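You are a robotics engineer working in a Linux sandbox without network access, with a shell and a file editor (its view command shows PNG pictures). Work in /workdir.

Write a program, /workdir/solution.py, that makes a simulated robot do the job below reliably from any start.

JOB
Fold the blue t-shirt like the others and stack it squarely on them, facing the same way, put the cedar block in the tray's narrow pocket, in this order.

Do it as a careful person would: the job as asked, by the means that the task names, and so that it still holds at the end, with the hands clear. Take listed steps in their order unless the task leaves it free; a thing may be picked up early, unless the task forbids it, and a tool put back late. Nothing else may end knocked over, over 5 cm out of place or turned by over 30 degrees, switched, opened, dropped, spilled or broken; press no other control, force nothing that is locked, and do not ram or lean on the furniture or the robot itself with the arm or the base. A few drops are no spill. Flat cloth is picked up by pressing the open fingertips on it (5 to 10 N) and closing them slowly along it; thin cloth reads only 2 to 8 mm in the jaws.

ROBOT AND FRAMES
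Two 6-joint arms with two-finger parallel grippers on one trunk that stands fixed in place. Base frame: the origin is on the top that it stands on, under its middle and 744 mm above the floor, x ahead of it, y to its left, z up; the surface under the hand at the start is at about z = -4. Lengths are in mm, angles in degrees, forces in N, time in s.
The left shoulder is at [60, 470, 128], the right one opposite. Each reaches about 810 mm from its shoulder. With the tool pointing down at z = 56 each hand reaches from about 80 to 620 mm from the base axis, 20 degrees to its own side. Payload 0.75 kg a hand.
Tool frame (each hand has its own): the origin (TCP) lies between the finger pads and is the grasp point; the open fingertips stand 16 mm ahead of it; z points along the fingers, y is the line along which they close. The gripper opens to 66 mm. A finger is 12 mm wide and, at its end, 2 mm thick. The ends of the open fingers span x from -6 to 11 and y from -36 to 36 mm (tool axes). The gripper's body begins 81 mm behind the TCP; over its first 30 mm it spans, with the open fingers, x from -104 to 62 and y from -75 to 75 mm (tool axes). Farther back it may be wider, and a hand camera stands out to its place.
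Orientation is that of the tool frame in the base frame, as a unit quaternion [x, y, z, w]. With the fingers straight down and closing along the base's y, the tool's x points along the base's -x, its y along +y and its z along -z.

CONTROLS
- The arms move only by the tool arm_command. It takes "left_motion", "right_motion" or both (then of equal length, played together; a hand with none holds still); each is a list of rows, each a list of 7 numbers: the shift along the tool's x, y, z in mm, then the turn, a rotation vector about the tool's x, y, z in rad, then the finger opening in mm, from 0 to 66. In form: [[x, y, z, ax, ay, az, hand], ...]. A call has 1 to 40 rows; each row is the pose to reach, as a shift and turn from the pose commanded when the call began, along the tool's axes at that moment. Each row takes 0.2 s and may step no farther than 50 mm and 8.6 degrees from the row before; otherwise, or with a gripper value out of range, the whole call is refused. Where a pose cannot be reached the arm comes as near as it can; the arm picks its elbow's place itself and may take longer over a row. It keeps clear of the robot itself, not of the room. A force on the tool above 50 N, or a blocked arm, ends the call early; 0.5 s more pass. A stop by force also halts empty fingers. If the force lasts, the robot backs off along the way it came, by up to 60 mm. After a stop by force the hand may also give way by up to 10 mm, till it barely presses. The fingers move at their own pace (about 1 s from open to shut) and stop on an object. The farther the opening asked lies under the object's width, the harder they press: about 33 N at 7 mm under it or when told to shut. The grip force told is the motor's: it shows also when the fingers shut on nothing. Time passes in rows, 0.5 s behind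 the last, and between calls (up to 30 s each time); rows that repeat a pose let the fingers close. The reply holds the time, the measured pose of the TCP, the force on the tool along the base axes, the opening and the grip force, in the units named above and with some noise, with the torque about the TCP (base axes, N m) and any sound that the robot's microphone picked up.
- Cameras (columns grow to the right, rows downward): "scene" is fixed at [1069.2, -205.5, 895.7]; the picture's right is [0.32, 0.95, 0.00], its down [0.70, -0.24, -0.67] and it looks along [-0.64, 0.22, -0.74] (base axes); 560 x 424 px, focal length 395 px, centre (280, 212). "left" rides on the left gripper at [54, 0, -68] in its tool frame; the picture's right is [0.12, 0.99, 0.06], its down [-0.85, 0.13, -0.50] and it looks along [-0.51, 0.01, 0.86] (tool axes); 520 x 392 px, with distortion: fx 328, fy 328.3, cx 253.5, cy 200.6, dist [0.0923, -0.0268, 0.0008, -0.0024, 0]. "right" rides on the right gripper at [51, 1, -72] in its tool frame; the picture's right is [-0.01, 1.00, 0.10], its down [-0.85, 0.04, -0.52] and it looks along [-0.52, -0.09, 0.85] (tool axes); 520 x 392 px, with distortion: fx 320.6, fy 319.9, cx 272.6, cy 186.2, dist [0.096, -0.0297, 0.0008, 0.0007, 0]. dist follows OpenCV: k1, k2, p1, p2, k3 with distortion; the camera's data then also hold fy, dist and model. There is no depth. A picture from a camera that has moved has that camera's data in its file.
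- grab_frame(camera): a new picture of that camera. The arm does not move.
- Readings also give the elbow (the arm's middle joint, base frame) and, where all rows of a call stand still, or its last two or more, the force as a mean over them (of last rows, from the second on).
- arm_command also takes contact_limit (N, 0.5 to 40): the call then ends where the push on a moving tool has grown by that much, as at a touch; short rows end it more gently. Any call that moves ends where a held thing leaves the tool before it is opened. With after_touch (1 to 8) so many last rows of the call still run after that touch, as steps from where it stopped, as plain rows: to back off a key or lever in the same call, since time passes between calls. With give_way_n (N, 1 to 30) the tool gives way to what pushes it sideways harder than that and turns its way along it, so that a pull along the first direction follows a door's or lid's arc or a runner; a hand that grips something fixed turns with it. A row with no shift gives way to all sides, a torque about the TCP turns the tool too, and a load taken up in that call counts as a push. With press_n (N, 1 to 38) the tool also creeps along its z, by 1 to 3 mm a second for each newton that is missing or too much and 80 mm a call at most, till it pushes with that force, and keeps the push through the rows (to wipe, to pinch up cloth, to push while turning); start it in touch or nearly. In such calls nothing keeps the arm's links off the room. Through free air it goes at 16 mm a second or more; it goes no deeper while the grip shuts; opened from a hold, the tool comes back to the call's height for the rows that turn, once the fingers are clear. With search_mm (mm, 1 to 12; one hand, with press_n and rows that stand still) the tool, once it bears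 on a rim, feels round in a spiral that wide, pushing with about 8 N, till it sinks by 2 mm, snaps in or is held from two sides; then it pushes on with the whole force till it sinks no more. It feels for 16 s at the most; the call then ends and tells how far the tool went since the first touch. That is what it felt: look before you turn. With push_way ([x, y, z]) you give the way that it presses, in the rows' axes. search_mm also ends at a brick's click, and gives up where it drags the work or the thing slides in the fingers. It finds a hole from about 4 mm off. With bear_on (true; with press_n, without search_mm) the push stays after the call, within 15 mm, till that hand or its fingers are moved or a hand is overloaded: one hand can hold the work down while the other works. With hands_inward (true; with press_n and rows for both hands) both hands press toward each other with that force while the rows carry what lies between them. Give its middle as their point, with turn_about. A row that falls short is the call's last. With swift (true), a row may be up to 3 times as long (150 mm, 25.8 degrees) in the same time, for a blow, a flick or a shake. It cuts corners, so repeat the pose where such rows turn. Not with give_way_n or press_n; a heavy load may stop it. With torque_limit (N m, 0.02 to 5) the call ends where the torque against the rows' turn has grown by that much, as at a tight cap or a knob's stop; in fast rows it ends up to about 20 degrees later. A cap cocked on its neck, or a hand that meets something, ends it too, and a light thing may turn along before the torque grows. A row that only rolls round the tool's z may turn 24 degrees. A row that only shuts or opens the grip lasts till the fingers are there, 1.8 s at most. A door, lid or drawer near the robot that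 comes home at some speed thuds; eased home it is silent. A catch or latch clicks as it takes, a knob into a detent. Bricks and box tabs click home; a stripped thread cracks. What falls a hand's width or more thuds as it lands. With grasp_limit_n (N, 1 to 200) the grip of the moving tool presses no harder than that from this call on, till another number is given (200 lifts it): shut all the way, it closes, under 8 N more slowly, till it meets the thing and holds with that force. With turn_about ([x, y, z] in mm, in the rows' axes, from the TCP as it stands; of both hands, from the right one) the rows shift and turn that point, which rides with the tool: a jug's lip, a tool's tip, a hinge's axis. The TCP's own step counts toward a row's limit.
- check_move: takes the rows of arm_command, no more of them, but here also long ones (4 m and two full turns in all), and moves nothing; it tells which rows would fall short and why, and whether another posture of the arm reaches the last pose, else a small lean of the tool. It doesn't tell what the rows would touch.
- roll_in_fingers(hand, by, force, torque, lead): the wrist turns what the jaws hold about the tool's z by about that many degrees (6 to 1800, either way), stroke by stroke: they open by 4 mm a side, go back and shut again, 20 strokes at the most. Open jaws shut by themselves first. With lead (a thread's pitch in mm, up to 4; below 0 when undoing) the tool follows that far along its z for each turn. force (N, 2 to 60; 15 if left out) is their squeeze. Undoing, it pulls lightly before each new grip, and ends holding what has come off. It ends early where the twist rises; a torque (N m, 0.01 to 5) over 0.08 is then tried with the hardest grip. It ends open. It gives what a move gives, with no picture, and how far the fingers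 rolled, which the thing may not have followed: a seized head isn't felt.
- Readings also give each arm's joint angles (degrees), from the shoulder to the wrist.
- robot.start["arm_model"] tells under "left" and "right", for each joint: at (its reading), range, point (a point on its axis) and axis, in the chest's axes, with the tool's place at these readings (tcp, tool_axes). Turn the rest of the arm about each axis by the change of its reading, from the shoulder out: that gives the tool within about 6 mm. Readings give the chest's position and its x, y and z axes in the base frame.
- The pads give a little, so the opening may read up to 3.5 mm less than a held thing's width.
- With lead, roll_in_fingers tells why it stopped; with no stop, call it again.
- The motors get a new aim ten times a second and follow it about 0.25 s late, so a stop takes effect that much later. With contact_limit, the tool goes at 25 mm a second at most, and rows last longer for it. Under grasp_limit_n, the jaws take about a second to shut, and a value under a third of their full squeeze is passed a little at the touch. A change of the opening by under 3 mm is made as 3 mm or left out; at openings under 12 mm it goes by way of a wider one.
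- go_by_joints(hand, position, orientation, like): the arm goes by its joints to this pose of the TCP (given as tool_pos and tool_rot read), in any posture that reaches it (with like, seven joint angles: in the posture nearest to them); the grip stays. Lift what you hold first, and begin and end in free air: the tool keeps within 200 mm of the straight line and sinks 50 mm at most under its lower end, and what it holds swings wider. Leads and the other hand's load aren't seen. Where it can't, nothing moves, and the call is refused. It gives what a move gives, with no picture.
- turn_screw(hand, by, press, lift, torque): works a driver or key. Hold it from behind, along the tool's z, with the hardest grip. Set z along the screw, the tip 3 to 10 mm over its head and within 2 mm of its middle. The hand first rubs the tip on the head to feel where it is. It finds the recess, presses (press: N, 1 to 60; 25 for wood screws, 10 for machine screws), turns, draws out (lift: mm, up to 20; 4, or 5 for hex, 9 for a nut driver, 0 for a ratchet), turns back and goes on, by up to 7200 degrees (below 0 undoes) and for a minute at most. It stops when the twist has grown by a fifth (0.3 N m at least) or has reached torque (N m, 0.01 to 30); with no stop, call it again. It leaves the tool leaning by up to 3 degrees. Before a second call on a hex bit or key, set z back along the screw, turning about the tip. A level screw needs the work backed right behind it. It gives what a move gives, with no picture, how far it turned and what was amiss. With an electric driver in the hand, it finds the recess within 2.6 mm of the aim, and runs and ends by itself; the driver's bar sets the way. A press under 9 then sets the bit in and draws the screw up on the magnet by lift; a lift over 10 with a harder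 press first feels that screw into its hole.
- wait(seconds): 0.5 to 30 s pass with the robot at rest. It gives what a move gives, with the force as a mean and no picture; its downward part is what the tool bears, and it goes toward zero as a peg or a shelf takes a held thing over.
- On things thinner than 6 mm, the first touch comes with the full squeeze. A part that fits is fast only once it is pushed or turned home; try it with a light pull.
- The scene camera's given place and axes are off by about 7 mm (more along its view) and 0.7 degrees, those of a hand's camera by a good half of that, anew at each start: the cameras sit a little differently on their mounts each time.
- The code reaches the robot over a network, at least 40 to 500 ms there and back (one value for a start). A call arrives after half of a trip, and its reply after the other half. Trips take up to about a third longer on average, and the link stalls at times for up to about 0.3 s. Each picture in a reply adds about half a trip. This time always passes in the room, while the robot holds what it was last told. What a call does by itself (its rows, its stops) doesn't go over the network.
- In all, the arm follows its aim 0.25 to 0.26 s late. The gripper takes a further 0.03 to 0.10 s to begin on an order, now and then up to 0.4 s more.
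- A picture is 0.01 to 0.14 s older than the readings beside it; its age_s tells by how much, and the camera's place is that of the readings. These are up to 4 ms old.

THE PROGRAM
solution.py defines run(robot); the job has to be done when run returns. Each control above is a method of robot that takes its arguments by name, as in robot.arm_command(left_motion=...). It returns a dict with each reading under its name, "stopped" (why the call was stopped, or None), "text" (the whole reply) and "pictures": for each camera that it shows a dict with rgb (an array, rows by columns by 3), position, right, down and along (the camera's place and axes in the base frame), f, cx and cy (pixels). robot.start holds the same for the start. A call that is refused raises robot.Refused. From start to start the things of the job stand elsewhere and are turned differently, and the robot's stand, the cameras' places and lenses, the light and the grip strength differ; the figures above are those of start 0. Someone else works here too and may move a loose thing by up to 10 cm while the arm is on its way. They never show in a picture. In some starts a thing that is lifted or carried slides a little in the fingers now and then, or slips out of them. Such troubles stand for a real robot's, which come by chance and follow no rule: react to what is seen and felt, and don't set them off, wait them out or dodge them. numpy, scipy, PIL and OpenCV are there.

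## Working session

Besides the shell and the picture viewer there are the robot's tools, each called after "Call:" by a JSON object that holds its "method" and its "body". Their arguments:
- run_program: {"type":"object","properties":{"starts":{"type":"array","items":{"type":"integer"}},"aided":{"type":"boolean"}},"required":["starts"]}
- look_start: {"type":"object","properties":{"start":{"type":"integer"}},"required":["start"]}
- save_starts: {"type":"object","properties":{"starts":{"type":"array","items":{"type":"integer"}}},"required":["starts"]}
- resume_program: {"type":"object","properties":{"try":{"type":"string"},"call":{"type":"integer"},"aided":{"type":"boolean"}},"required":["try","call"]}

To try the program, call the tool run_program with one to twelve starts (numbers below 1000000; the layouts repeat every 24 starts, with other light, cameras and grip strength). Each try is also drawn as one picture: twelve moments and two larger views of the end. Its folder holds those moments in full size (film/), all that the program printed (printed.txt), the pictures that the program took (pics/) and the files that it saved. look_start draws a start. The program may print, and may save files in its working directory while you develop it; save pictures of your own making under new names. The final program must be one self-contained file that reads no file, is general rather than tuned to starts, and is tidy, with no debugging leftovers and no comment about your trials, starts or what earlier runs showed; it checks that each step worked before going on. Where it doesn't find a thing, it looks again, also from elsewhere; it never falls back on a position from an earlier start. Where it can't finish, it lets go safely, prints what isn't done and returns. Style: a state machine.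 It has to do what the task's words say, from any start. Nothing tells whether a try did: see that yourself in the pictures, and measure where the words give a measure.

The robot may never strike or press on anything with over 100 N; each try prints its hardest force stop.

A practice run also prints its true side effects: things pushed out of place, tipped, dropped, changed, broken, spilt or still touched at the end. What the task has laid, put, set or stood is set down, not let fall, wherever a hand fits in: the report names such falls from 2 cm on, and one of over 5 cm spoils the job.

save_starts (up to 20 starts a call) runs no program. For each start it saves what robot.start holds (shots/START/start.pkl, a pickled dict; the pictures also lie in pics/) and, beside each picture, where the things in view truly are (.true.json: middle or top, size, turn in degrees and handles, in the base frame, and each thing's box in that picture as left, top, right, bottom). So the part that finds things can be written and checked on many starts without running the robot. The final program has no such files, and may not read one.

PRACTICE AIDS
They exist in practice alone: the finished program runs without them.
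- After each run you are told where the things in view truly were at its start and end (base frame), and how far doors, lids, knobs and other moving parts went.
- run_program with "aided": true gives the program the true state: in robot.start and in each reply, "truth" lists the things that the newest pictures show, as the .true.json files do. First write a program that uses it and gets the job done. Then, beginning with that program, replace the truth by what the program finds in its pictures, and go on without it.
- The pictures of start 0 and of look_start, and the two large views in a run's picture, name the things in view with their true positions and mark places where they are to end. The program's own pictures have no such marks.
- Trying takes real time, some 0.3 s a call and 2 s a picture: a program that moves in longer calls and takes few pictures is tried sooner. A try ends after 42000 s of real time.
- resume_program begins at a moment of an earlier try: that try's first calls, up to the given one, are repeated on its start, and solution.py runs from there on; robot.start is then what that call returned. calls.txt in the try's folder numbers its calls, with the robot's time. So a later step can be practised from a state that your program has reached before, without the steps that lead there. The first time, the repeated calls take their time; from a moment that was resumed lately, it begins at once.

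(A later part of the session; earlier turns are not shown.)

```bash
cd /workdir && cat src/h_hands.py && cat dev/build.py
```

```text
# ---------------------------------------------------------------- handling

BLOCK_HOLD = 8.0
ARM_PLATE = Box(shoulder("right")[:2], 0.0, 210.0, 210.0)


def pinch(rig, outline, spots, opening=36.0, slant=0.0, press=6.0, flat=True):
    """Takes up the cloth at spots, a place and a yaw for each hand, after a close look at them."""
    low = {side: rig.arms[side].level(rig.spot(xy, 11), yaw, WIDE, slant) for side, (xy, yaw) in spots.items()}
    rig.move({side: [pose.shifted(z=130), pose.shifted(z=45)] for side, pose in low.items()})
    low = {side: pose.shifted(flat * shift_seen(rig, rig.look(side), outline, pose.tip[:2])).but(grip=opening)
           for side, pose in low.items()}
    rig.move({side: [pose.shifted(z=40), pose.shifted(z=30), pose.shifted(z=20)] for side, pose in low.items()})
    rig.move({side: [pose] for side, pose in low.items()}, pace=15)
    rig.move({side: [pose] * 5 + [pose.but(grip=0.0)] for side, pose in low.items()}, press_n=press)
    for side in spots:
        if rig.arms[side].opening < 1.0:
            raise Trouble(f"the {side} hand did not catch the cloth")


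def hand_span(rig):
    return length(rig.left.tip - rig.right.tip)


def carry(rig, path, span):
    """Takes the cloth between both hands along a path of (middle, height, heading) and lets go at its end."""
    ways = {}
    for side in SIDES:
        way = [Pose(rig.spot(middle + SIGN[side] * span / 2 * toward(angle + 90), height), angle - 90 * SIGN[side], 0.0)
               for middle, height, angle in path]
        ways[side] = way + [way[-1].but(grip=36.0), way[-1].but(grip=36.0).shifted(z=80)]
    rig.move(ways, pace=44, trim=False)


def stroke(end, angle, stations):
    """A path for carry through stations of (distance from end along angle, height)."""
    return [(end + ahead * toward(angle), height, angle) for ahead, height in stations]


def block_grips(rig, side, view, block):
    """Ways to grip the block, best first: by its ends, square to it, upright, and with room for the fingers."""
    grips = []
    for angle, size, other in (block.angle, block.long, block.wide), (block.angle + 90, block.wide, block.long):
        crowded = crowding(rig, view, block, angle, size)
        for askew, slant in product((0, -12, 12, -24, 24), (0, -10, -20)):
            yaw = wrap(angle + 90, outward(side, block.middle), 180) + askew
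            opening = min(size + other * abs(np.radians(askew)) + 20, WIDE)
            pose = Pose(rig.spot(block.middle, BLOCK_HOLD), yaw, opening, slant * toward(yaw))
            grips.append((300 * crowded - size + 2 * abs(askew) - slant, size, pose))
    return [grip[1:] for grip in sorted(grips, key=lambda grip: grip[0])]


def take_block(rig, side, near):
    """Grips the block that lies near a place."""
    for _ in range(2):
        view = look_at(rig, side, near, 130, outward(side, near))
        block = block_near(rig, view, near)
        near = block.middle
    for size, low in block_grips(rig, side, view, block):
        if rig.is_clear(side, [low.shifted(z=z) for z in (120, 45, -5)]):
            break
    else:
        raise Trouble("the hand cannot get at the block")
    rig.move({side: [low.shifted(z=z).but(grip=WIDE) for z in (120, 45)]})
    shift = block_near(rig, rig.look(side), near).middle - near
    if length(shift) > 10:
        raise Trouble("the block does not lie where it was seen")
    low = low.shifted(shift)
    rig.move({side: [low.shifted(z=30), low]}, pace=12)
    rig.move({side: [low.but(grip=0.0)]})
    if abs(rig.arms[side].opening - size) > 12:
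        raise Trouble("the block is not in the fingers")


def set_block_down(rig, side, route, yaw, lift, floor=0.0):
    """Carries the block low along a route, sets it down at its end, and gives a view of it."""
    arm = rig.arms[side]
    held, opening = arm.pose, min(arm.opening + 16, WIDE)
    end = Pose(rig.spot(route[-1], floor + BLOCK_HOLD), yaw, 0.0)
    way = [held.but(tip=rig.spot(xy, BLOCK_HOLD + lift)) for xy in [held.tip[:2], *route]]
    rig.move({side: way[:-1] + [end.but(tip=way[-1].tip)]}, pace=30)
    if arm.opening < 15:
        raise Trouble("the block has left the fingers")
    rig.move({side: [arm.pose, end]}, pace=8)
    rig.move({side: [end.but(grip=opening), end.but(grip=opening).shifted(z=50)]}, pace=25)
    return look_at(rig, side, route[-1], 120, yaw)


def tray_path(tray, goal):
    """The tray's places on its way to goal, bowed forward as far as it takes to pass the arm's base."""
    for bow in range(0, 130, 10):
        path = [replace(tray, middle=tray.middle + part * (goal.middle - tray.middle) + [bow * np.sin(np.pi * part), 0],
                        angle=tray.angle + min(1.15 * part, 1.0) * (goal.angle - tray.angle))
                for part in np.linspace(0.05, 1.0, 20)]
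        rims = [np.linspace(box.corners(), np.roll(box.corners(), 1, 0)) for box in path[2:-3]]
        if not ARM_PLATE.holds(np.array(rims), 18).any():
            return path
    return [replace(tray, middle=goal.middle, angle=goal.angle)]


def slide_tray(rig, tray, goal):
    """Takes the tray by the pocket's outer wall and slides it over the table to goal."""
    def hold(box, height, grip):
        return Pose(rig.spot(box.point(-box.long / 2), height), box.angle + twist, grip)

    twist = min((-90, 90), key=lambda twist: max(abs(box.angle + twist - outward("right", box.point(-box.long / 2)))
                                                 for box in (tray, goal)))
    rig.move({"right": [hold(tray, 150, WIDE), hold(tray, 100, WIDE)]})
    walls, tray = fit_tray(rig, [rig.look("right")], tray, np.arange(-2, 3), 6, [1.0])
    if walls < 0.35:
        raise Trouble("the tray does not stand where it was seen")
    rig.move({"right": [hold(tray, 70, 36.0), hold(tray, 50, 36.0), hold(tray, 30, 36.0)]})
    rig.move({"right": [hold(tray, 7, 36.0), hold(tray, 7, 0.0)]}, pace=15)
    wall = rig.right.opening
    if not 2.0 < wall < 10.0:
        raise Trouble("the tray's wall is not in the fingers")
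    path = tray_path(tray, goal)
    rig.move({"right": [hold(box, 8, 0.0) for box in path]}, pace=25)
    # A tray that lags behind the turn pries the jaws apart; a stroke along its length brings it in line.
    end = path[-1]
    away = replace(end, middle=end.point(-70))
    if away.corners()[:, 0].min() < ARM_PLATE.corners()[:, 0].max() + 20:
        away = replace(end, middle=end.point(60))
    for _ in range(3):
        if rig.right.opening > wall + 0.6:
            rig.move({"right": [hold(away, 8, 0.0), hold(end, 8, 0.0)]}, pace=20)
    rig.move({"right": [hold(end, 8, 30.0), hold(end, 120, 30.0)]})


def let_go(rig):
    """Sets down whatever the hands hold, opens them and takes them away."""
    mishaps = Trouble, rig.robot.Refused
    lower = {side: [arm.pose.but(tip=rig.spot(arm.pose.tip[:2], 10))] for side, arm in rig.arms.items()
             if arm.pose.grip < 1.0 < arm.opening and arm.pose.tip[2] > rig.table + 20}
    if lower:
        with suppress(*mishaps):
            rig.move(lower, pace=20, contact_limit=18)
    for side, arm in rig.arms.items():
        pose = arm.pose.but(grip=min(arm.opening + 25, WIDE))
        with suppress(*mishaps):
            rig.move({side: [pose, pose.shifted(z=max(rig.table + 150 - pose.tip[2], 0))]})
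    for side in SIDES:
        with suppress(*mishaps):
            rest(rig, side)


#!/usr/bin/env python3
"""build.py experiment [run mark]"""
import sys,glob,pickle,base64,os
os.chdir('/workdir')
if not os.path.exists('tmp/starts.pkl'):
    pickle.dump({round(float(pickle.load(open(f,'rb'))['pictures']['scene']['position'][0]),1):int(f.split('/')[1]) for f in glob.glob('shots/*/start.pkl')},open('tmp/starts.pkl','wb'))
out=''.join(open(f).read() for f in sorted(glob.glob('src/[a-y]_*.py')))+open('dev/harness.py').read()
out+=f"STARTS = {pickle.load(open('tmp/starts.pkl','rb'))}\n"
if len(sys.argv)>2:
    run=glob.glob('runs/'+sys.argv[2])[0]; m=pickle.load(open(run+'/log.pkl','rb'))['marks'][sys.argv[3]]
    out+=f"RESUME = pickle.loads(base64.b64decode({base64.b64encode(pickle.dumps(m))!r}))\n"; print('resume',run,m['n'])
else: out+="RESUME = None\n"
for e in sys.argv[1].split(','): out+=open(f'dev/{e}.py').read()
open('solution.py','w').write(out); compile(out,'solution.py','exec')
```

```bash
cd /workdir && cat src/a_geom.py src/b_motion.py src/g_look.py; cat dev/harness.py dev/probe.py; python3 dev/build.py probe
```

```text
from collections import Counter
from contextlib import suppress
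from copy import copy
from dataclasses import dataclass, field, replace
from itertools import product

import cv2
import numpy as np
from scipy import ndimage
from scipy.optimize import least_squares, minimize
from scipy.spatial.transform import Rotation

SIDES = ("left", "right")
SIGN = {"left": 1.0, "right": -1.0}


class Trouble(Exception):
    """A step did not go as it should."""


# ---------------------------------------------------------------- geometry

UPPER_ARM, FOREARM, HAND, FINGERTIP = 305.94, 300.0, 199.7, 16.0
ELBOW_BEND = np.radians(11.31)
WRIST_REACH = 580.0
WRIST_FOLD = 116.0


def unit(v):
    v = np.asarray(v, float)
    return v / np.maximum(np.linalg.norm(v, axis=-1, keepdims=True), 1e-9)


def length(v):
    return float(np.linalg.norm(v))


def heading(v):
    return float(np.degrees(np.arctan2(v[1], v[0])))


def toward(angle):
    return np.array([np.cos(np.radians(angle)), np.sin(np.radians(angle))])


def left_of(v):
    return np.array([-v[1], v[0]])


def wrap(angle, middle=0.0, period=360.0):
    return (angle - middle + period / 2) % period + middle - period / 2


def at(xy, z):
    return np.array([xy[0], xy[1], z], float)


def turn(degrees):
    return Rotation.from_rotvec(np.radians(degrees)).as_matrix()


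def shoulder(side):
    return np.array([60.0, 470.0 * SIGN[side], 128.0])


def tool_axes(yaw, lean=(0.0, 0.0)):
    """Fingers down and turned by yaw, then pointed aside by lean (degrees along x and y)."""
    return turn([lean[1], -lean[0], 0.0]) @ turn([0.0, 0.0, yaw]) @ np.diag([-1.0, 1.0, -1.0])


def joints_of(side, tcp, axes):
    wrist = tcp - HAND * axes[:, 2] - shoulder(side)
    swing = np.arctan2(wrist[1], wrist[0])
    cosine = np.clip((wrist @ wrist - UPPER_ARM**2 - FOREARM**2) / (2 * UPPER_ARM * FOREARM), -1, 1)
    elbow = np.arccos(cosine)
    pitch = (np.arctan2(np.hypot(*wrist[:2]), wrist[2])
             - np.arctan2(FOREARM * np.sin(elbow), UPPER_ARM + FOREARM * cosine))
    m = Rotation.from_euler("ZY", [swing, pitch + elbow]).as_matrix().T @ axes
    return np.degrees([swing, pitch - ELBOW_BEND, elbow + ELBOW_BEND, np.arctan2(m[1, 2], m[0, 2]),
                       np.arccos(np.clip(m[2, 2], -1, 1)), np.arctan2(m[2, 1], -m[2, 0])])


def pose_of(side, joints):
    """The TCP and the tool's axes for one set of joint angles, or for a stack of them."""
    q = np.moveaxis(np.radians(joints), -1, 0)
    upper = Rotation.from_euler("ZY", np.stack([q[0], q[1] + ELBOW_BEND], -1)).as_matrix()
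    fore = Rotation.from_euler("ZY", np.stack([q[0], q[1] + q[2]], -1)).as_matrix()
    axes = fore @ Rotation.from_euler("ZYZ", np.stack(q[3:], -1)).as_matrix()
    return shoulder(side) + UPPER_ARM * upper[..., 2] + FOREARM * fore[..., 2] + HAND * axes[..., 2], axes


def reaches(side, tip, axes):
    tcp = tip - FINGERTIP * axes[:, 2]
    return (length(tcp - HAND * axes[:, 2] - shoulder(side)) <= WRIST_REACH
            and joints_of(side, tcp, axes)[4] <= WRIST_FOLD)


# ---------------------------------------------------------------- the arms

JOINT_FRICTION = np.array([0.25, 0.52, 0.6, 0.35, 0.2, 0.4])


@dataclass(frozen=True)
class Pose:
    """Where the fingertips truly are to be, how the tool is turned, and the opening."""
    tip: np.ndarray
    yaw: float
    grip: float
    lean: np.ndarray = field(default_factory=lambda: np.zeros(2))

    def but(self, **changes):
        return replace(self, **changes)

    def shifted(self, xy=(0.0, 0.0), z=0.0):
        return self.but(tip=self.tip + at(xy, z))

    def blend(self, other, part):
        return Pose(*(a + (b - a) * part for a, b in zip(vars(self).values(), vars(other).values())))


class Arm:
    """One arm: what it was told, what it reads, and how its readings err."""

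    def __init__(self, side, reply):
        self.side = side
        self.error = np.zeros(15)
        self.slip = np.zeros(6)
        self.hidden = self.wood = None
        self.read(reply)
        self.restart(self.opening)

    def read(self, reply):
        self.tcp = np.array(reply[self.side + "_tool_pos"], float)
        self.axes = Rotation.from_quat(reply[self.side + "_tool_rot"]).as_matrix()
        self.joints = joints_of(self.side, self.tcp, self.axes)
        self.opening = reply[self.side + "_grip_width"]
        self.squeeze = reply[self.side + "_grasp_force"]

    def misreading(self, joints, error=None):
        """True less read joint angles: fixed offsets and the links' flex."""
        error = self.error if error is None else error
        q = np.moveaxis(np.radians(joints), -1, 0)
        zero = np.zeros_like(q[0])
        reach = 0.6 * (np.sin(q[1] + ELBOW_BEND) + np.sin(q[1] + q[2]))
        return error[:6] + np.stack([zero, error[6] * reach, zero, error[7] * np.sin(q[3]),
                                     error[8] * np.sin(q[1] + q[2] + q[4]), zero], -1)

    def lag(self, joints):
        """Read less commanded joint angles: sag and friction."""
        upper, fore = np.sin(np.radians(joints[1]) + ELBOW_BEND), np.sin(np.radians(joints[1] + joints[2]))
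        return np.array([0.0, 0.65 * (upper + fore), 0.72 * fore, 0.0, 0.0, 0.0]) - JOINT_FRICTION * self.slip

    @property
    def tip(self):
        tcp, axes = pose_of(self.side, self.joints + self.misreading(self.joints))
        return tcp + FINGERTIP * axes[:, 2]

    def restart(self, grip):
        """Takes the pose that is read as the one that was meant."""
        axes = pose_of(self.side, self.joints + self.misreading(self.joints))[1]
        lean = unit(axes[:2, 2]) * np.degrees(np.arccos(np.clip(-axes[2, 2], -1, 1)))
        yaw = heading(-(turn([-lean[1], lean[0], 0.0]) @ axes)[:2, 0])
        self.pose = Pose(self.tip, wrap(yaw, self.joints[0]), grip, lean)
        self.aim = self.joints
        self.command = pose_of(self.side, self.joints - self.lag(self.joints))

    def reachable(self, pose):
        """The pose, leaned away from the shoulder as far as it takes to reach it."""
        outward = unit((pose.tip - shoulder(self.side))[:2])
        for extra in range(85):
            if reaches(self.side, pose.tip, tool_axes(pose.yaw, pose.lean + extra * outward)):
                return pose.but(lean=pose.lean + extra * outward)
        raise Trouble(f"the {self.side} hand cannot reach {np.round(pose.tip)}")

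    def command_for(self, pose):
        """The command that brings the fingertips to pose, coming from the one before."""
        axes = tool_axes(pose.yaw, pose.lean)
        joints = joints_of(self.side, pose.tip - FINGERTIP * axes[:, 2], axes)
        joints = joints - self.misreading(joints)
        self.slip = np.clip(self.slip + np.clip(wrap(joints - self.aim) / 0.6, -1, 1), -1, 1)
        self.aim = joints
        return pose_of(self.side, joints - self.lag(joints))

    def row(self, place, axes, grip):
        """A command as the robot takes it: from the last one, in the tool's axes."""
        origin, frame = self.command
        return np.r_[frame.T @ (place - origin), Rotation.from_matrix(frame.T @ axes).as_rotvec(), np.clip(grip, 0, 66)].tolist()

    def level(self, tip, yaw, grip, slant=0.0):
        """The pose at tip with both fingertips equally high that comes nearest to yaw and to the lean slant."""
        choices = [(swing, lean) for swing in range(-60, 61, 5) for lean in range(-34, 51, 2)]
        for swing, lean in sorted(choices, key=lambda c: np.hypot(1.5 * c[0], c[1] - slant)):
            pose = Pose(tip, yaw + swing, grip, lean * toward(yaw + swing))
            if reaches(self.side, tip + [0, 0, 30], tool_axes(pose.yaw, pose.lean)):
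                return pose
        raise Trouble(f"the {self.side} hand cannot reach {np.round(tip)}")


class Rig:
    """Both arms and the cameras."""

    def __init__(self, robot):
        self.robot = robot
        self.arms = {side: Arm(side, robot.start) for side in SIDES}
        self.left, self.right = self.arms.values()
        self.table = -4.0

    def spot(self, xy, height=0.0):
        return at(xy, self.table + height)

    def look(self, camera):
        return View(self.robot.grab_frame(camera=camera)["pictures"][camera], self.arms.get(camera))

    def swing(self, side, pose):
        """Takes a hand through free air to pose by its joints, with the elbow up."""
        arm = self.arms[side]
        pose = arm.reachable(pose.but(grip=arm.pose.grip))
        place, axes = arm.command_for(pose)
        like = np.insert(arm.aim * [-SIGN[side], 1, 1, -SIGN[side], 1, -SIGN[side]], 2, 0.0)
        reply = self.robot.go_by_joints(hand=side, position=place.tolist(), like=like.tolist(),
                                        orientation=Rotation.from_matrix(axes).as_quat().tolist())
        arm.read(reply)
        if reply["stopped"]:
            arm.restart(pose.grip)
            raise Trouble(f"a move ended early: {reply['stopped']}")
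        arm.pose, arm.command = pose, (place, axes)

    def is_clear(self, side, poses):
        """Whether the arm can pass through poses without meeting the robot itself."""
        arm = copy(self.arms[side])
        rows = [arm.row(*arm.command_for(arm.reachable(pose)), pose.grip) for pose in poses]
        return "short" not in self.robot.check_move(**{side + "_motion": rows})["text"]

    def move(self, ways, pace=42.0, trim=True, **options):
        """Moves the hands together through their lists of poses, pace mm a row at most."""
        rows = {side: [] for side in ways}
        for goals in zip(*ways.values()):
            legs = {side: (self.arms[side].pose, self.arms[side].reachable(goal)) for side, goal in zip(ways, goals)}
            count = int(np.ceil(max(max(length(b.tip - a.tip) / pace, 1.0,
                                        np.hypot(b.yaw - a.yaw, length(b.lean - a.lean)) / 7.5)
                                    for a, b in legs.values())))
            for k in range(1, count + 1):
                self._extend(rows, {side: self.arms[side].reachable(a.blend(b, k / count))
                                    for side, (a, b) in legs.items()})
        count = len(next(iter(rows.values())))
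        for first in range(0, count, 40):
            reply = self._send({side: r[first:first + 40] for side, r in rows.items()}, options)
            if reply["stopped"]:
                return reply
        for arm in (self.arms[side] for side in ways):
            place, axes = arm.command
            if "press_n" in options:
                creep = axes[:, 2] * ((arm.tcp - place) @ axes[:, 2] + 1.0)
                arm.command = place + creep, axes
                arm.pose = arm.pose.but(tip=arm.pose.tip + creep)
            elif trim:
                arm.command = place + 0.7 * np.clip(arm.tip - arm.pose.tip, -12, 12), axes
        return reply

    def _extend(self, rows, poses):
        """Adds the rows that lead to poses, each within the robot's step limits."""
        steps = {}
        for side, pose in poses.items():
            arm = self.arms[side]
            place, axes = rows[side][-1][:2] if rows[side] else arm.command
            new_place, new_axes = arm.command_for(pose)
            twist = np.degrees(Rotation.from_matrix(axes.T @ new_axes).as_rotvec())
            steps[side] = place, axes, new_place - place, twist
            arm.pose = pose
        count = 1 + int(max(max(length(shift) / 49.5, length(twist) / 8.5) for _, _, shift, twist in steps.values()))
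        for side, (place, axes, shift, twist) in steps.items():
            rows[side] += [(place + shift * k / count, axes @ turn(twist * k / count), poses[side].grip)
                           for k in range(1, count + 1)]

    def _send(self, rows, options):
        motions = {side + "_motion": [self.arms[side].row(*step) for step in way] for side, way in rows.items()}
        reply = self.robot.arm_command(**motions, **options)
        short = "out of reach" in reply["text"]
        for arm in self.arms.values():
            arm.read(reply)
        for side, way in rows.items():
            arm = self.arms[side]
            if reply["stopped"] or short:
                arm.restart(0.0 if arm.squeeze > 5 else arm.opening)
            else:
                arm.command = way[-1][:2]
        if short or (reply["stopped"] and "contact_limit" not in options):
            raise Trouble(f"a move ended early: {reply['stopped'] or 'out of reach'}")
        return reply


# ---------------------------------------------------------------- looking

WIDE = 66.0
REST = (330, 440, 260), -20
GAUGE_POSES = [((330, 200, 260), -90), ((220, 80, 150), -120), ((260, -60, 200), -70), ((300, 30, 140), -55, (20, 10)),
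               ((400, 20, 140), -30), ((220, 200, 200), -20, (20, -25)), ((330, 60, 250), 20, (-15, 0)),
               ((420, 230, 200), 30, (-25, -25)), ((240, 100, 160), 60, (15, -10)), ((380, 120, 150), 95, (0, -25))]
SEARCH_POSES = [((250, 400, 350), 0), ((300, 200, 340), 90), ((230, 300, 350), -90), ((200, 200, 260), 60),
                ((430, 300, 340), -90), ((430, 400, 350), 0, (15, 0)), ((380, 420, 350), 90)]


def own_side(rig, side, tip, yaw, lean=(0.0, 0.0)):
    """An open hand's pose, given for the left hand and mirrored for the right."""
    mirror = np.array([1.0, SIGN[side]])
    return Pose(rig.spot(mirror * tip[:2], tip[2]), yaw * SIGN[side], WIDE, mirror * lean)


def outward(side, xy):
    return heading(xy - shoulder(side)[:2])


def rest(rig, *sides):
    rig.move({side: [own_side(rig, side, *REST)] for side in sides})


def search(rig, find, *what):
    """Looks over the table from more and more places, till find succeeds."""
    views = []
    for pose in SEARCH_POSES:
        rig.move({side: [own_side(rig, side, *pose)] for side in SIDES})
        views += [rig.look(side) for side in SIDES]
        with suppress(Trouble):
            return find(rig, views, *what)
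    return find(rig, views, *what)


def look_from_both_sides(rig, middle):
    views = []
    for aside in (135, 250):
        rig.move({side: [own_side(rig, side, (0, aside, 290), -90, (0, -3)).shifted(middle)] for side in SIDES})
        views += [rig.look(side) for side in SIDES]
    return views


def look_at(rig, side, middle, height, yaw):
    rig.move({side: [Pose(rig.spot(middle - 0.42 * (height - 60) * toward(yaw), height), yaw, WIDE)]})
    return rig.look(side)


def look_at_tray(rig, middle, angle):
    """Views of a tray that heads along angle, from three sides."""
    yaws = (-80, 0, 90) if angle < 60 else (-45, 20, 90, 140)
    return [look_at(rig, "right", middle, 300, yaw) for yaw in yaws]


import time, pickle, traceback, base64
np.set_printoptions(precision=1, suppress=True, linewidth=200)
_LOG = open('dev.txt', 'w')
def log(*a): print(*a, file=_LOG, flush=True)
class Tap:
    def __init__(s, robot):
        s.r = robot; s.start = robot.start; s.Refused = robot.Refused; s.n = RESUME['n'] if RESUME else 0
        s.t0 = time.time(); s.rig = None; s.truth = robot.start.get('truth'); s.marks = {}; s.views = []; s.calls = []; s.label = ''
    def _state(s):
        return dict(n=s.n, table=s.rig.table, arms={h: dict(hidden=a.hidden, wood=a.wood, error=a.error, slip=a.slip, command=a.command, aim=a.aim, pose=dict(vars(a.pose))) for h, a in s.rig.arms.items()})
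    def grab_frame(s, camera):
        rep = s.r.grab_frame(camera=camera); s.n += 1; s.truth = rep.get('truth') or s.truth
        a = s.rig.arms.get(camera)
        s.views.append(dict(n=s.n, label=s.label, camera=camera, picture=rep['pictures'][camera], truth=rep.get('truth'), table=s.rig.table, arm=a and dict(tcp=a.tcp, axes=a.axes, joints=a.joints, error=a.error, opening=a.opening)))
        return rep
    def arm_command(s, **kw):
        rep = s.r.arm_command(**kw); s.n += 1
        s.calls.append((s.n, s.label, kw, {k: v for k, v in rep.items() if k != 'pictures'}))
        log(f"[{s.n}] {s.label} rows={len(kw.get('left_motion') or kw.get('right_motion'))} t={rep['time']} real={time.time()-s.t0:.0f}", {k: v for k, v in kw.items() if 'motion' not in k} or '', rep['stopped'] or '', [l for l in rep['text'].split('\n') if l.split(':')[0] not in rep] or '')
        for h, a in s.rig.arms.items():
            if h+'_motion' in kw:
                a.read(rep); log(f"    {h[0]} {a.tip} d={a.tip-a.pose.tip} yaw={a.pose.yaw:.0f} lean={np.round(a.pose.lean)} F={rep[h+'_wrist_force']} w={a.opening} g={a.squeeze}")
        return rep
    def __getattr__(s, name):
        def call(**kw):
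            rep = getattr(s.r, name)(**kw); s.n += 1; log(f'[{s.n}] {name}', rep.get('stopped'), rep['text'][:90] if name == 'check_move' else ''); return rep
        return call
    def attach(s, rig):
        s.rig = rig
        if RESUME:
            rig.table = RESUME['table']
            for h, d in RESUME['arms'].items():
                vars(rig.arms[h]).update(d); rig.arms[h].pose = Pose(**d['pose'])
    def mark(s, name, **extra):
        s.label = name; k = name
        while k in s.marks: k += '+'
        s.marks[k] = dict(s._state(), name=name, extra=extra, start=s.number()); log('==', k, s.n)
    def thing(s, key):
        for t in s.truth or []:
            if key in t['name']: return t
    def number(s):
        return RESUME['start'] if RESUME else STARTS.get(round(s.start['pictures']['scene']['position'][0], 1))
    def save(s):
        pickle.dump(dict(marks=s.marks, views=s.views, calls=s.calls), open('log.pkl', 'wb'))
def spy(name, show=lambda r: r):
    f = globals()[name]
    def g(*a, **k):
        try: r = f(*a, **k)
        except Trouble as e: log('    ~', name, 'TROUBLE', e); raise
        log('    ~', name, show(r)); return r
    globals()[name] = g
Box.__repr__ = lambda b: f'Box({b.middle} {b.angle:.1f}° {b.long:.0f}x{b.wide:.0f})'
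def _bodies(o): return int(o.area/100), *[f'[{b.angle:.0f}° w{b.width:.0f} wav{b.waviness:.0f} l{b.long:.0f} chest{length(np.subtract(*b.sides(FOLD_LINE).values())):.0f} {b.origin}]' for b in (Body(o, 0), Body(o, -45))]
for _n in ('calibrate', 'shift_seen', 'find_block', 'block_near', 'block_in', 'fit_tray', 'crowding'): spy(_n)
spy('folded_shirt', lambda r: r[:2]); spy('find_shirt', _bodies)
def _state(name):
    f = getattr(Job, name)
    def g(self):
        T = self.rig.robot
        T.mark(name, **{k: (dict(vars(v)) if isinstance(v, Box) else (v.grid.low, v.grid.cell, np.packbits(v.mask), v.mask.shape) if isinstance(v, Outline) else set(v) if isinstance(v, set) else v) for k, v in vars(self).items() if k != 'rig'})
        try: return f(self)
        except (Trouble, T.Refused) as e: log('!! TROUBLE', name, e); raise
        finally: T.save()
    setattr(Job, name, g)
def run(robot):
    T = Tap(robot); job = Job(T); T.attach(job.rig)
    if RESUME:
        for k, v in RESUME['extra'].items():
            if isinstance(v, dict): v = Box(**v)
            elif isinstance(v, tuple): v = Outline(Grid(v[0], v[0]+(np.array(v[3])-.5)*v[1], v[1]), np.unpackbits(v[2])[:np.prod(v[3])].reshape(v[3]) > 0)
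            setattr(job, k, v)
        Job.gauge = lambda s: RESUME['name']
    for n in Job.TRIES: _state(n)
    try: job.run(); T.mark('end')
    except Exception: log(traceback.format_exc()); print(traceback.format_exc()[-200:])
    finally: T.save()
```

Call:
{"method": "run_program", "body": {"starts": [4,5,6,7,8,10,11,14,18,21,23,24], "aided": true}}

```text
start 4: the program ran to its end; ended at 358 s after 237 calls; force stops 0; side effects: none; picture: runs/020_start4/film.png
truly, at the start (base frame, mm): blue whale t-shirt middle [507.0, 362.0, 27.0], its own corners (two of the hem, then the upper outer ends) [[475.0, 353.0, 5.0], [500.0, 344.0, -2.0], [559.0, 271.0, -2.0], [488.0, 464.0, -2.0]], the middle of its top edge [553.0, 375.0, -2.0], 21% lying open; cedar block middle [326.0, 426.0, 7.0], turned -29.0 degrees; tray's narrow pocket top [164.0, -270.0, 1.0], turned 86.0 degrees; folded green t-shirt middle [321.0, -283.0, 31.0]; folded yellow t-shirt middle [323.0, -280.0, 11.0]; bamboo wardrobe tray middle [288.0, -279.0, 4.0], turned 86.0 degrees
truly, at the end (base frame, mm): blue whale t-shirt middle [339.0, -265.0, 52.0], its own corners (two of the hem, then the upper outer ends) [[254.0, -284.0, 43.0], [237.0, -232.0, 49.0], [310.0, -314.0, 49.0], [319.0, -217.0, 41.0]], the middle of its top edge [231.0, -279.0, 46.0], 27% lying open; cedar block middle [170.0, -268.0, 12.0], turned 92.0 degrees; tray's narrow pocket top [168.0, -265.0, 1.0], turned 92.0 degrees; folded green t-shirt middle [325.0, -261.0, 30.0]; folded yellow t-shirt middle [327.0, -258.0, 11.0]; bamboo wardrobe tray middle [292.0, -262.0, 4.0], turned 92.0 degrees
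fetch_tray: a move ended early: out of reach
Done.

start 5: the program ran to its end; ended at 273 s after 139 calls; force stops 0; side effects: child tee is still touched; picture: runs/020_start5/film.png
truly, at the start (base frame, mm): blue whale t-shirt middle [446.0, 331.0, 29.0], its own corners (two of the hem, then the upper outer ends) [[418.0, 311.0, 7.0], [445.0, 312.0, 0.0], [525.0, 263.0, 0.0], [394.0, 420.0, 0.0]], the middle of its top edge [484.0, 359.0, 0.0], 21% lying open; cedar block middle [347.0, 244.0, 9.0], turned -105.0 degrees; tray's narrow pocket top [310.0, -286.0, 3.0], turned 52.0 degrees; bamboo wardrobe tray middle [401.0, -358.0, 6.0], turned 52.0 degrees; folded green t-shirt middle [423.0, -377.0, 33.0]; folded yellow t-shirt middle [426.0, -376.0, 13.0]
truly, at the end (base frame, mm): blue whale t-shirt middle [155.0, 350.0, 38.0], its own corners (two of the hem, then the upper outer ends) [[178.0, 492.0, 70.0], [216.0, 351.0, 0.0], [121.0, 322.0, -1.0], [137.0, 318.0, 102.0]], the middle of its top edge [123.0, 256.0, 8.0], 19% lying open; cedar block middle [134.0, -85.0, 9.0], turned -172.0 degrees; tray's narrow pocket top [310.0, -286.0, 3.0], turned 52.0 degrees; folded green t-shirt middle [423.0, -377.0, 33.0]; folded yellow t-shirt middle [426.0, -376.0, 13.0]; bamboo wardrobe tray middle [401.0, -358.0, 6.0], turned 52.0 degrees
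spread: a move ended early: stopped in row 18 (right hand): the held thing left the tool; the commanded pose is now the measured one
spread: the shirt does not lie where it was seen
Not done: the blue shirt is not folded squarely on the pile; the cedar block is not in the tray's narrow pocket

start 6: the program ran to its end; ended at 285 s after 179 calls; force stops 0; side effects: none; picture: runs/020_start6/film.png
truly, at the start (base frame, mm): blue whale t-shirt middle [384.0, 557.0, 27.0], its own corners (two of the hem, then the upper outer ends) [[360.0, 533.0, 5.0], [386.0, 538.0, -2.0], [474.0, 505.0, -2.0], [316.0, 635.0, -2.0]], the middle of its top edge [416.0, 591.0, -1.0], 21% lying open; cedar block middle [208.0, 496.0, 7.0], turned -57.0 degrees; tray's narrow pocket top [372.0, -263.0, 2.0], turned 106.0 degrees; bamboo wardrobe tray middle [499.0, -227.0, 5.0], turned 106.0 degrees; folded green t-shirt middle [533.0, -218.0, 32.0]; folded yellow t-shirt middle [534.0, -215.0, 12.0]
truly, at the end (base frame, mm): blue whale t-shirt middle [351.0, 149.0, 5.0], its own corners (two of the hem, then the upper outer ends) [[277.0, 89.0, -2.0], [432.0, -71.0, 1.0], [152.0, 59.0, 5.0], [499.0, 366.0, 16.0]], the middle of its top edge [253.0, 293.0, 3.0], 67% lying open; cedar block middle [133.0, -88.0, 7.0], turned -173.0 degrees; tray's narrow pocket top [372.0, -263.0, 2.0], turned 106.0 degrees; folded green t-shirt middle [533.0, -218.0, 32.0]; bamboo wardrobe tray middle [499.0, -227.0, 5.0], turned 106.0 degrees; folded yellow t-shirt middle [534.0, -215.0, 12.0]
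park_block: the cedar block is not in sight
Not done: the blue shirt is not folded squarely on the pile; the cedar block is not in the tray's narrow pocket

start 7: the program ran to its end; ended at 347 s after 219 calls; force stops 0; side effects: none; picture: runs/020_start7/film.png
truly, at the start (base frame, mm): blue whale t-shirt middle [611.0, 355.0, 28.0], its own corners (two of the hem, then the upper outer ends) [[582.0, 336.0, 6.0], [609.0, 335.0, -1.0], [688.0, 285.0, -2.0], [560.0, 445.0, -1.0]], the middle of its top edge [649.0, 382.0, -1.0], 21% lying open; cedar block middle [449.0, 430.0, 8.0], turned 146.0 degrees; tray's narrow pocket top [327.0, -396.0, 2.0], turned 88.0 degrees
truly, at the end (base frame, mm): blue whale t-shirt middle [519.0, -427.0, 55.0], its own corners (two of the hem, then the upper outer ends) [[490.0, -375.0, 52.0], [529.0, -425.0, 59.0], [453.0, -470.0, 50.0], [503.0, -358.0, 46.0]], the middle of its top edge [380.0, -397.0, 44.0], 27% lying open; cedar block middle [336.0, -396.0, 12.0], turned -93.0 degrees; tray's narrow pocket top [332.0, -395.0, 2.0], turned 88.0 degrees; folded green t-shirt middle [482.0, -405.0, 31.0]; bamboo wardrobe tray middle [451.0, -398.0, 5.0], turned 88.0 degrees; folded yellow t-shirt middle [484.0, -400.0, 12.0]
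Done.

start 8: the program ran to its end; ended at 245 s after 166 calls; force stops 0; side effects: none; picture: runs/020_start8/film.png
truly, at the start (base frame, mm): blue whale t-shirt middle [427.0, 371.0, 25.0], its own corners (two of the hem, then the upper outer ends) [[393.0, 370.0, 3.0], [416.0, 356.0, -4.0], [457.0, 272.0, -4.0], [430.0, 475.0, -4.0]], the middle of its top edge [474.0, 375.0, -4.0], 21% lying open; cedar block middle [335.0, 411.0, 5.0], turned -22.0 degrees; tray's narrow pocket top [336.0, -322.0, 0.0], turned 80.0 degrees; folded green t-shirt middle [495.0, -352.0, 29.0]; bamboo wardrobe tray middle [462.0, -345.0, 3.0], turned 80.0 degrees; folded yellow t-shirt middle [498.0, -350.0, 9.0]
truly, at the end (base frame, mm): blue whale t-shirt middle [358.0, 180.0, 3.0], its own corners (two of the hem, then the upper outer ends) [[322.0, 113.0, -4.0], [429.0, -83.0, 0.0], [157.0, 103.0, 4.0], [508.0, 376.0, 11.0]], the middle of its top edge [284.0, 321.0, -4.0], 60% lying open; cedar block middle [130.0, -89.0, 5.0], turned -82.0 degrees; tray's narrow pocket top [336.0, -322.0, 0.0], turned 80.0 degrees; folded green t-shirt middle [495.0, -352.0, 29.0]; bamboo wardrobe tray middle [462.0, -345.0, 3.0], turned 80.0 degrees; folded yellow t-shirt middle [498.0, -350.0, 9.0]
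spread: the left hand did not catch the cloth
Not done: the blue shirt is not folded squarely on the pile; the cedar block is not in the tray's narrow pocket

start 10: the program ran to its end; ended at 177 s after 152 calls; force stops 0; side effects: none; picture: runs/020_start10/film.png
truly, at the start (base frame, mm): blue whale t-shirt middle [275.0, 383.0, 21.0], its own corners (two of the hem, then the upper outer ends) [[243.0, 374.0, -2.0], [268.0, 365.0, -9.0], [327.0, 292.0, -9.0], [256.0, 484.0, -8.0]], the middle of its top edge [320.0, 396.0, -8.0], 21% lying open; cedar block middle [118.0, 346.0, 1.0], turned 148.0 degrees; tray's narrow pocket top [310.0, -428.0, -5.0], turned 113.0 degrees; folded green t-shirt middle [453.0, -367.0, 25.0]; bamboo wardrobe tray middle [422.0, -379.0, -2.0], turned 113.0 degrees; folded yellow t-shirt middle [454.0, -364.0, 5.0]
truly, at the end (base frame, mm): blue whale t-shirt middle [352.0, 107.0, -5.0], its own corners (two of the hem, then the upper outer ends) [[147.0, 274.0, -8.0], [115.0, -12.0, 1.0], [417.0, -114.0, -3.0], [472.0, 239.0, -9.0]], the middle of its top edge [540.0, 84.0, -15.0], 88% lying open; cedar block middle [138.0, -92.0, 1.0], turned -172.0 degrees; tray's narrow pocket top [310.0, -428.0, -5.0], turned 113.0 degrees; folded green t-shirt middle [453.0, -367.0, 25.0]; bamboo wardrobe tray middle [422.0, -379.0, -2.0], turned 113.0 degrees; folded yellow t-shirt middle [454.0, -364.0, 5.0]
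spread: the left hand cannot reach [807.  27.   1.]
spread: the left hand cannot reach [807.  27.   1.]
Not done: the blue shirt is not folded squarely on the pile; the cedar block is not in the tray's narrow pocket

start 11: the program ran to its end; ended at 310 s after 192 calls; force stops 0; side effects: none; picture: runs/020_start11/film.png
truly, at the start (base frame, mm): blue whale t-shirt middle [621.0, 252.0, 22.0], its own corners (two of the hem, then the upper outer ends) [[588.0, 245.0, 0.0], [613.0, 235.0, -7.0], [668.0, 159.0, -7.0], [607.0, 355.0, -6.0]], the middle of its top edge [667.0, 264.0, -6.0], 21% lying open; cedar block middle [421.0, 310.0, 4.0], turned 159.0 degrees; tray's narrow pocket top [263.0, -390.0, -3.0], turned 59.0 degrees
truly, at the end (base frame, mm): blue whale t-shirt middle [358.0, 102.0, -4.0], its own corners (two of the hem, then the upper outer ends) [[171.0, 287.0, 3.0], [108.0, -13.0, 1.0], [428.0, -152.0, 1.0], [496.0, 260.0, -7.0]], the middle of its top edge [550.0, 72.0, -6.0], 93% lying open; cedar block middle [134.0, -84.0, 4.0], turned -172.0 degrees; tray's narrow pocket top [263.0, -390.0, -3.0], turned 59.0 degrees; folded green t-shirt middle [407.0, -478.0, 27.0]; bamboo wardrobe tray middle [377.0, -459.0, 0.0], turned 59.0 degrees
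draw_out: the left hand did not catch the cloth
Not done: the blue shirt is not folded squarely on the pile; the cedar block is not in the tray's narrow pocket

start 14: the program ran to its end; ended at 466 s after 274 calls; force stops 0; side effects: none; picture: runs/020_start14/film.png
truly, at the start (base frame, mm): blue whale t-shirt middle [610.0, 398.0, 22.0], its own corners (two of the hem, then the upper outer ends) [[577.0, 390.0, 0.0], [602.0, 380.0, -7.0], [660.0, 307.0, -7.0], [592.0, 500.0, -7.0]], the middle of its top edge [655.0, 411.0, -7.0], 21% lying open; cedar block middle [409.0, 403.0, 3.0], turned -41.0 degrees; tray's narrow pocket top [292.0, -483.0, -3.0], turned 117.0 degrees
truly, at the end (base frame, mm): blue whale t-shirt middle [448.0, -401.0, 50.0], its own corners (two of the hem, then the upper outer ends) [[372.0, -438.0, 38.0], [380.0, -386.0, 47.0], [439.0, -457.0, 51.0], [406.0, -376.0, 36.0]], the middle of its top edge [345.0, -450.0, 40.0], 27% lying open; cedar block middle [297.0, -480.0, 8.0], turned 118.0 degrees; tray's narrow pocket top [296.0, -481.0, -3.0], turned 119.0 degrees; folded green t-shirt middle [440.0, -406.0, 25.0]; bamboo wardrobe tray middle [408.0, -420.0, 0.0], turned 119.0 degrees; folded yellow t-shirt middle [441.0, -403.0, 6.0]
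Done.

start 18: the program ran to its end; ended at 441 s after 284 calls; force stops 0; side effects: none; picture: runs/020_start18/film.png
truly, at the start (base frame, mm): blue whale t-shirt middle [504.0, 247.0, 21.0], its own corners (two of the hem, then the upper outer ends) [[471.0, 253.0, -1.0], [490.0, 234.0, -8.0], [513.0, 143.0, -8.0], [529.0, 347.0, -8.0]], the middle of its top edge [551.0, 241.0, -8.0], 22% lying open; cedar block middle [290.0, 323.0, 1.0], turned -166.0 degrees; tray's narrow pocket top [230.0, -559.0, -5.0], turned 107.0 degrees
truly, at the end (base frame, mm): blue whale t-shirt middle [393.0, -516.0, 49.0], its own corners (two of the hem, then the upper outer ends) [[320.0, -545.0, 37.0], [300.0, -515.0, 40.0], [378.0, -572.0, 46.0], [365.0, -476.0, 35.0]], the middle of its top edge [283.0, -553.0, 38.0], 27% lying open; cedar block middle [243.0, -552.0, 6.0], turned -159.0 degrees; tray's narrow pocket top [238.0, -555.0, -5.0], turned 110.0 degrees; folded green t-shirt middle [379.0, -519.0, 24.0]; folded yellow t-shirt middle [380.0, -516.0, 5.0]; bamboo wardrobe tray middle [347.0, -515.0, -2.0], turned 110.0 degrees
place_block: the block is not in the fingers
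place_block: a move ended early: out of reach
Done.

start 21: the program ran to its end; ended at 466 s after 264 calls; force stops 0; side effects: none; picture: runs/020_start21/film.png
truly, at the start (base frame, mm): blue whale t-shirt middle [593.0, 334.0, 26.0], its own corners (two of the hem, then the upper outer ends) [[562.0, 321.0, 4.0], [588.0, 315.0, -3.0], [655.0, 250.0, -3.0], [561.0, 432.0, -3.0]], the middle of its top edge [636.0, 353.0, -3.0], 21% lying open; cedar block middle [419.0, 431.0, 7.0], turned -179.0 degrees; tray's narrow pocket top [323.0, -448.0, 1.0], turned 90.0 degrees
truly, at the end (base frame, mm): blue whale t-shirt middle [534.0, -454.0, 55.0], its own corners (two of the hem, then the upper outer ends) [[524.0, -398.0, 47.0], [510.0, -484.0, 55.0], [475.0, -484.0, 52.0], [525.0, -379.0, 43.0]], the middle of its top edge [404.0, -445.0, 43.0], 25% lying open; cedar block middle [325.0, -448.0, 13.0], turned 90.0 degrees; tray's narrow pocket top [326.0, -443.0, 1.0], turned 91.0 degrees; folded green t-shirt middle [482.0, -445.0, 30.0]; bamboo wardrobe tray middle [460.0, -440.0, 4.0], turned 91.0 degrees; folded yellow t-shirt middle [484.0, -442.0, 11.0]
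check_stack: the blue shirt does not show its front
check_stack: the blue shirt does not show its front
place_block: the cedar block is not in sight
Not done: the blue shirt is not folded squarely on the pile

start 23: the program ran to its end; ended at 234 s after 164 calls; force stops 0; side effects: none; picture: runs/020_start23/film.png
truly, at the start (base frame, mm): blue whale t-shirt middle [274.0, 418.0, 22.0], its own corners (two of the hem, then the upper outer ends) [[241.0, 410.0, 0.0], [266.0, 401.0, -7.0], [323.0, 327.0, -7.0], [258.0, 521.0, -6.0]], the middle of its top edge [320.0, 431.0, -6.0], 21% lying open; cedar block middle [162.0, 358.0, 3.0], turned 141.0 degrees; tray's narrow pocket top [286.0, -444.0, -3.0], turned 122.0 degrees; folded green t-shirt middle [426.0, -358.0, 27.0]; bamboo wardrobe tray middle [396.0, -376.0, 0.0], turned 122.0 degrees; folded yellow t-shirt middle [427.0, -355.0, 7.0]
truly, at the end (base frame, mm): blue whale t-shirt middle [401.0, 146.0, 5.0], its own corners (two of the hem, then the upper outer ends) [[333.0, 126.0, -6.0], [405.0, -60.0, -6.0], [298.0, -27.0, 4.0], [482.0, 337.0, 1.0]], the middle of its top edge [497.0, 125.0, -1.0], 47% lying open; cedar block middle [126.0, -86.0, 3.0], turned 96.0 degrees; tray's narrow pocket top [286.0, -444.0, -3.0], turned 122.0 degrees; folded green t-shirt middle [426.0, -358.0, 27.0]; folded yellow t-shirt middle [427.0, -355.0, 7.0]; bamboo wardrobe tray middle [396.0, -376.0, 0.0], turned 122.0 degrees
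spread: the right hand did not catch the cloth
Not done: the blue shirt is not folded squarely on the pile; the cedar block is not in the tray's narrow pocket

start 24: the program ran to its end; ended at 327 s after 217 calls; force stops 0; side effects: none; picture: runs/020_start24/film.png
truly, at the start (base frame, mm): blue whale t-shirt middle [613.0, 427.0, 26.0], its own corners (two of the hem, then the upper outer ends) [[581.0, 417.0, 4.0], [606.0, 409.0, -3.0], [667.0, 338.0, -3.0], [591.0, 528.0, -3.0]], the middle of its top edge [658.0, 442.0, -3.0], 21% lying open; cedar block middle [403.0, 456.0, 7.0], turned -170.0 degrees; tray's narrow pocket top [443.0, -392.0, 1.0], turned 113.0 degrees
truly, at the end (base frame, mm): blue whale t-shirt middle [631.0, -327.0, 51.0], its own corners (two of the hem, then the upper outer ends) [[560.0, -377.0, 42.0], [511.0, -342.0, 42.0], [618.0, -358.0, 48.0], [609.0, -279.0, 41.0]], the middle of its top edge [540.0, -389.0, 48.0], 27% lying open; cedar block middle [457.0, -390.0, 12.0], turned 115.0 degrees; tray's narrow pocket top [455.0, -391.0, 1.0], turned 115.0 degrees; bamboo wardrobe tray middle [568.0, -338.0, 4.0], turned 115.0 degrees; folded green t-shirt middle [619.0, -336.0, 28.0]; folded yellow t-shirt middle [600.0, -321.0, 10.0]
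Done.
```

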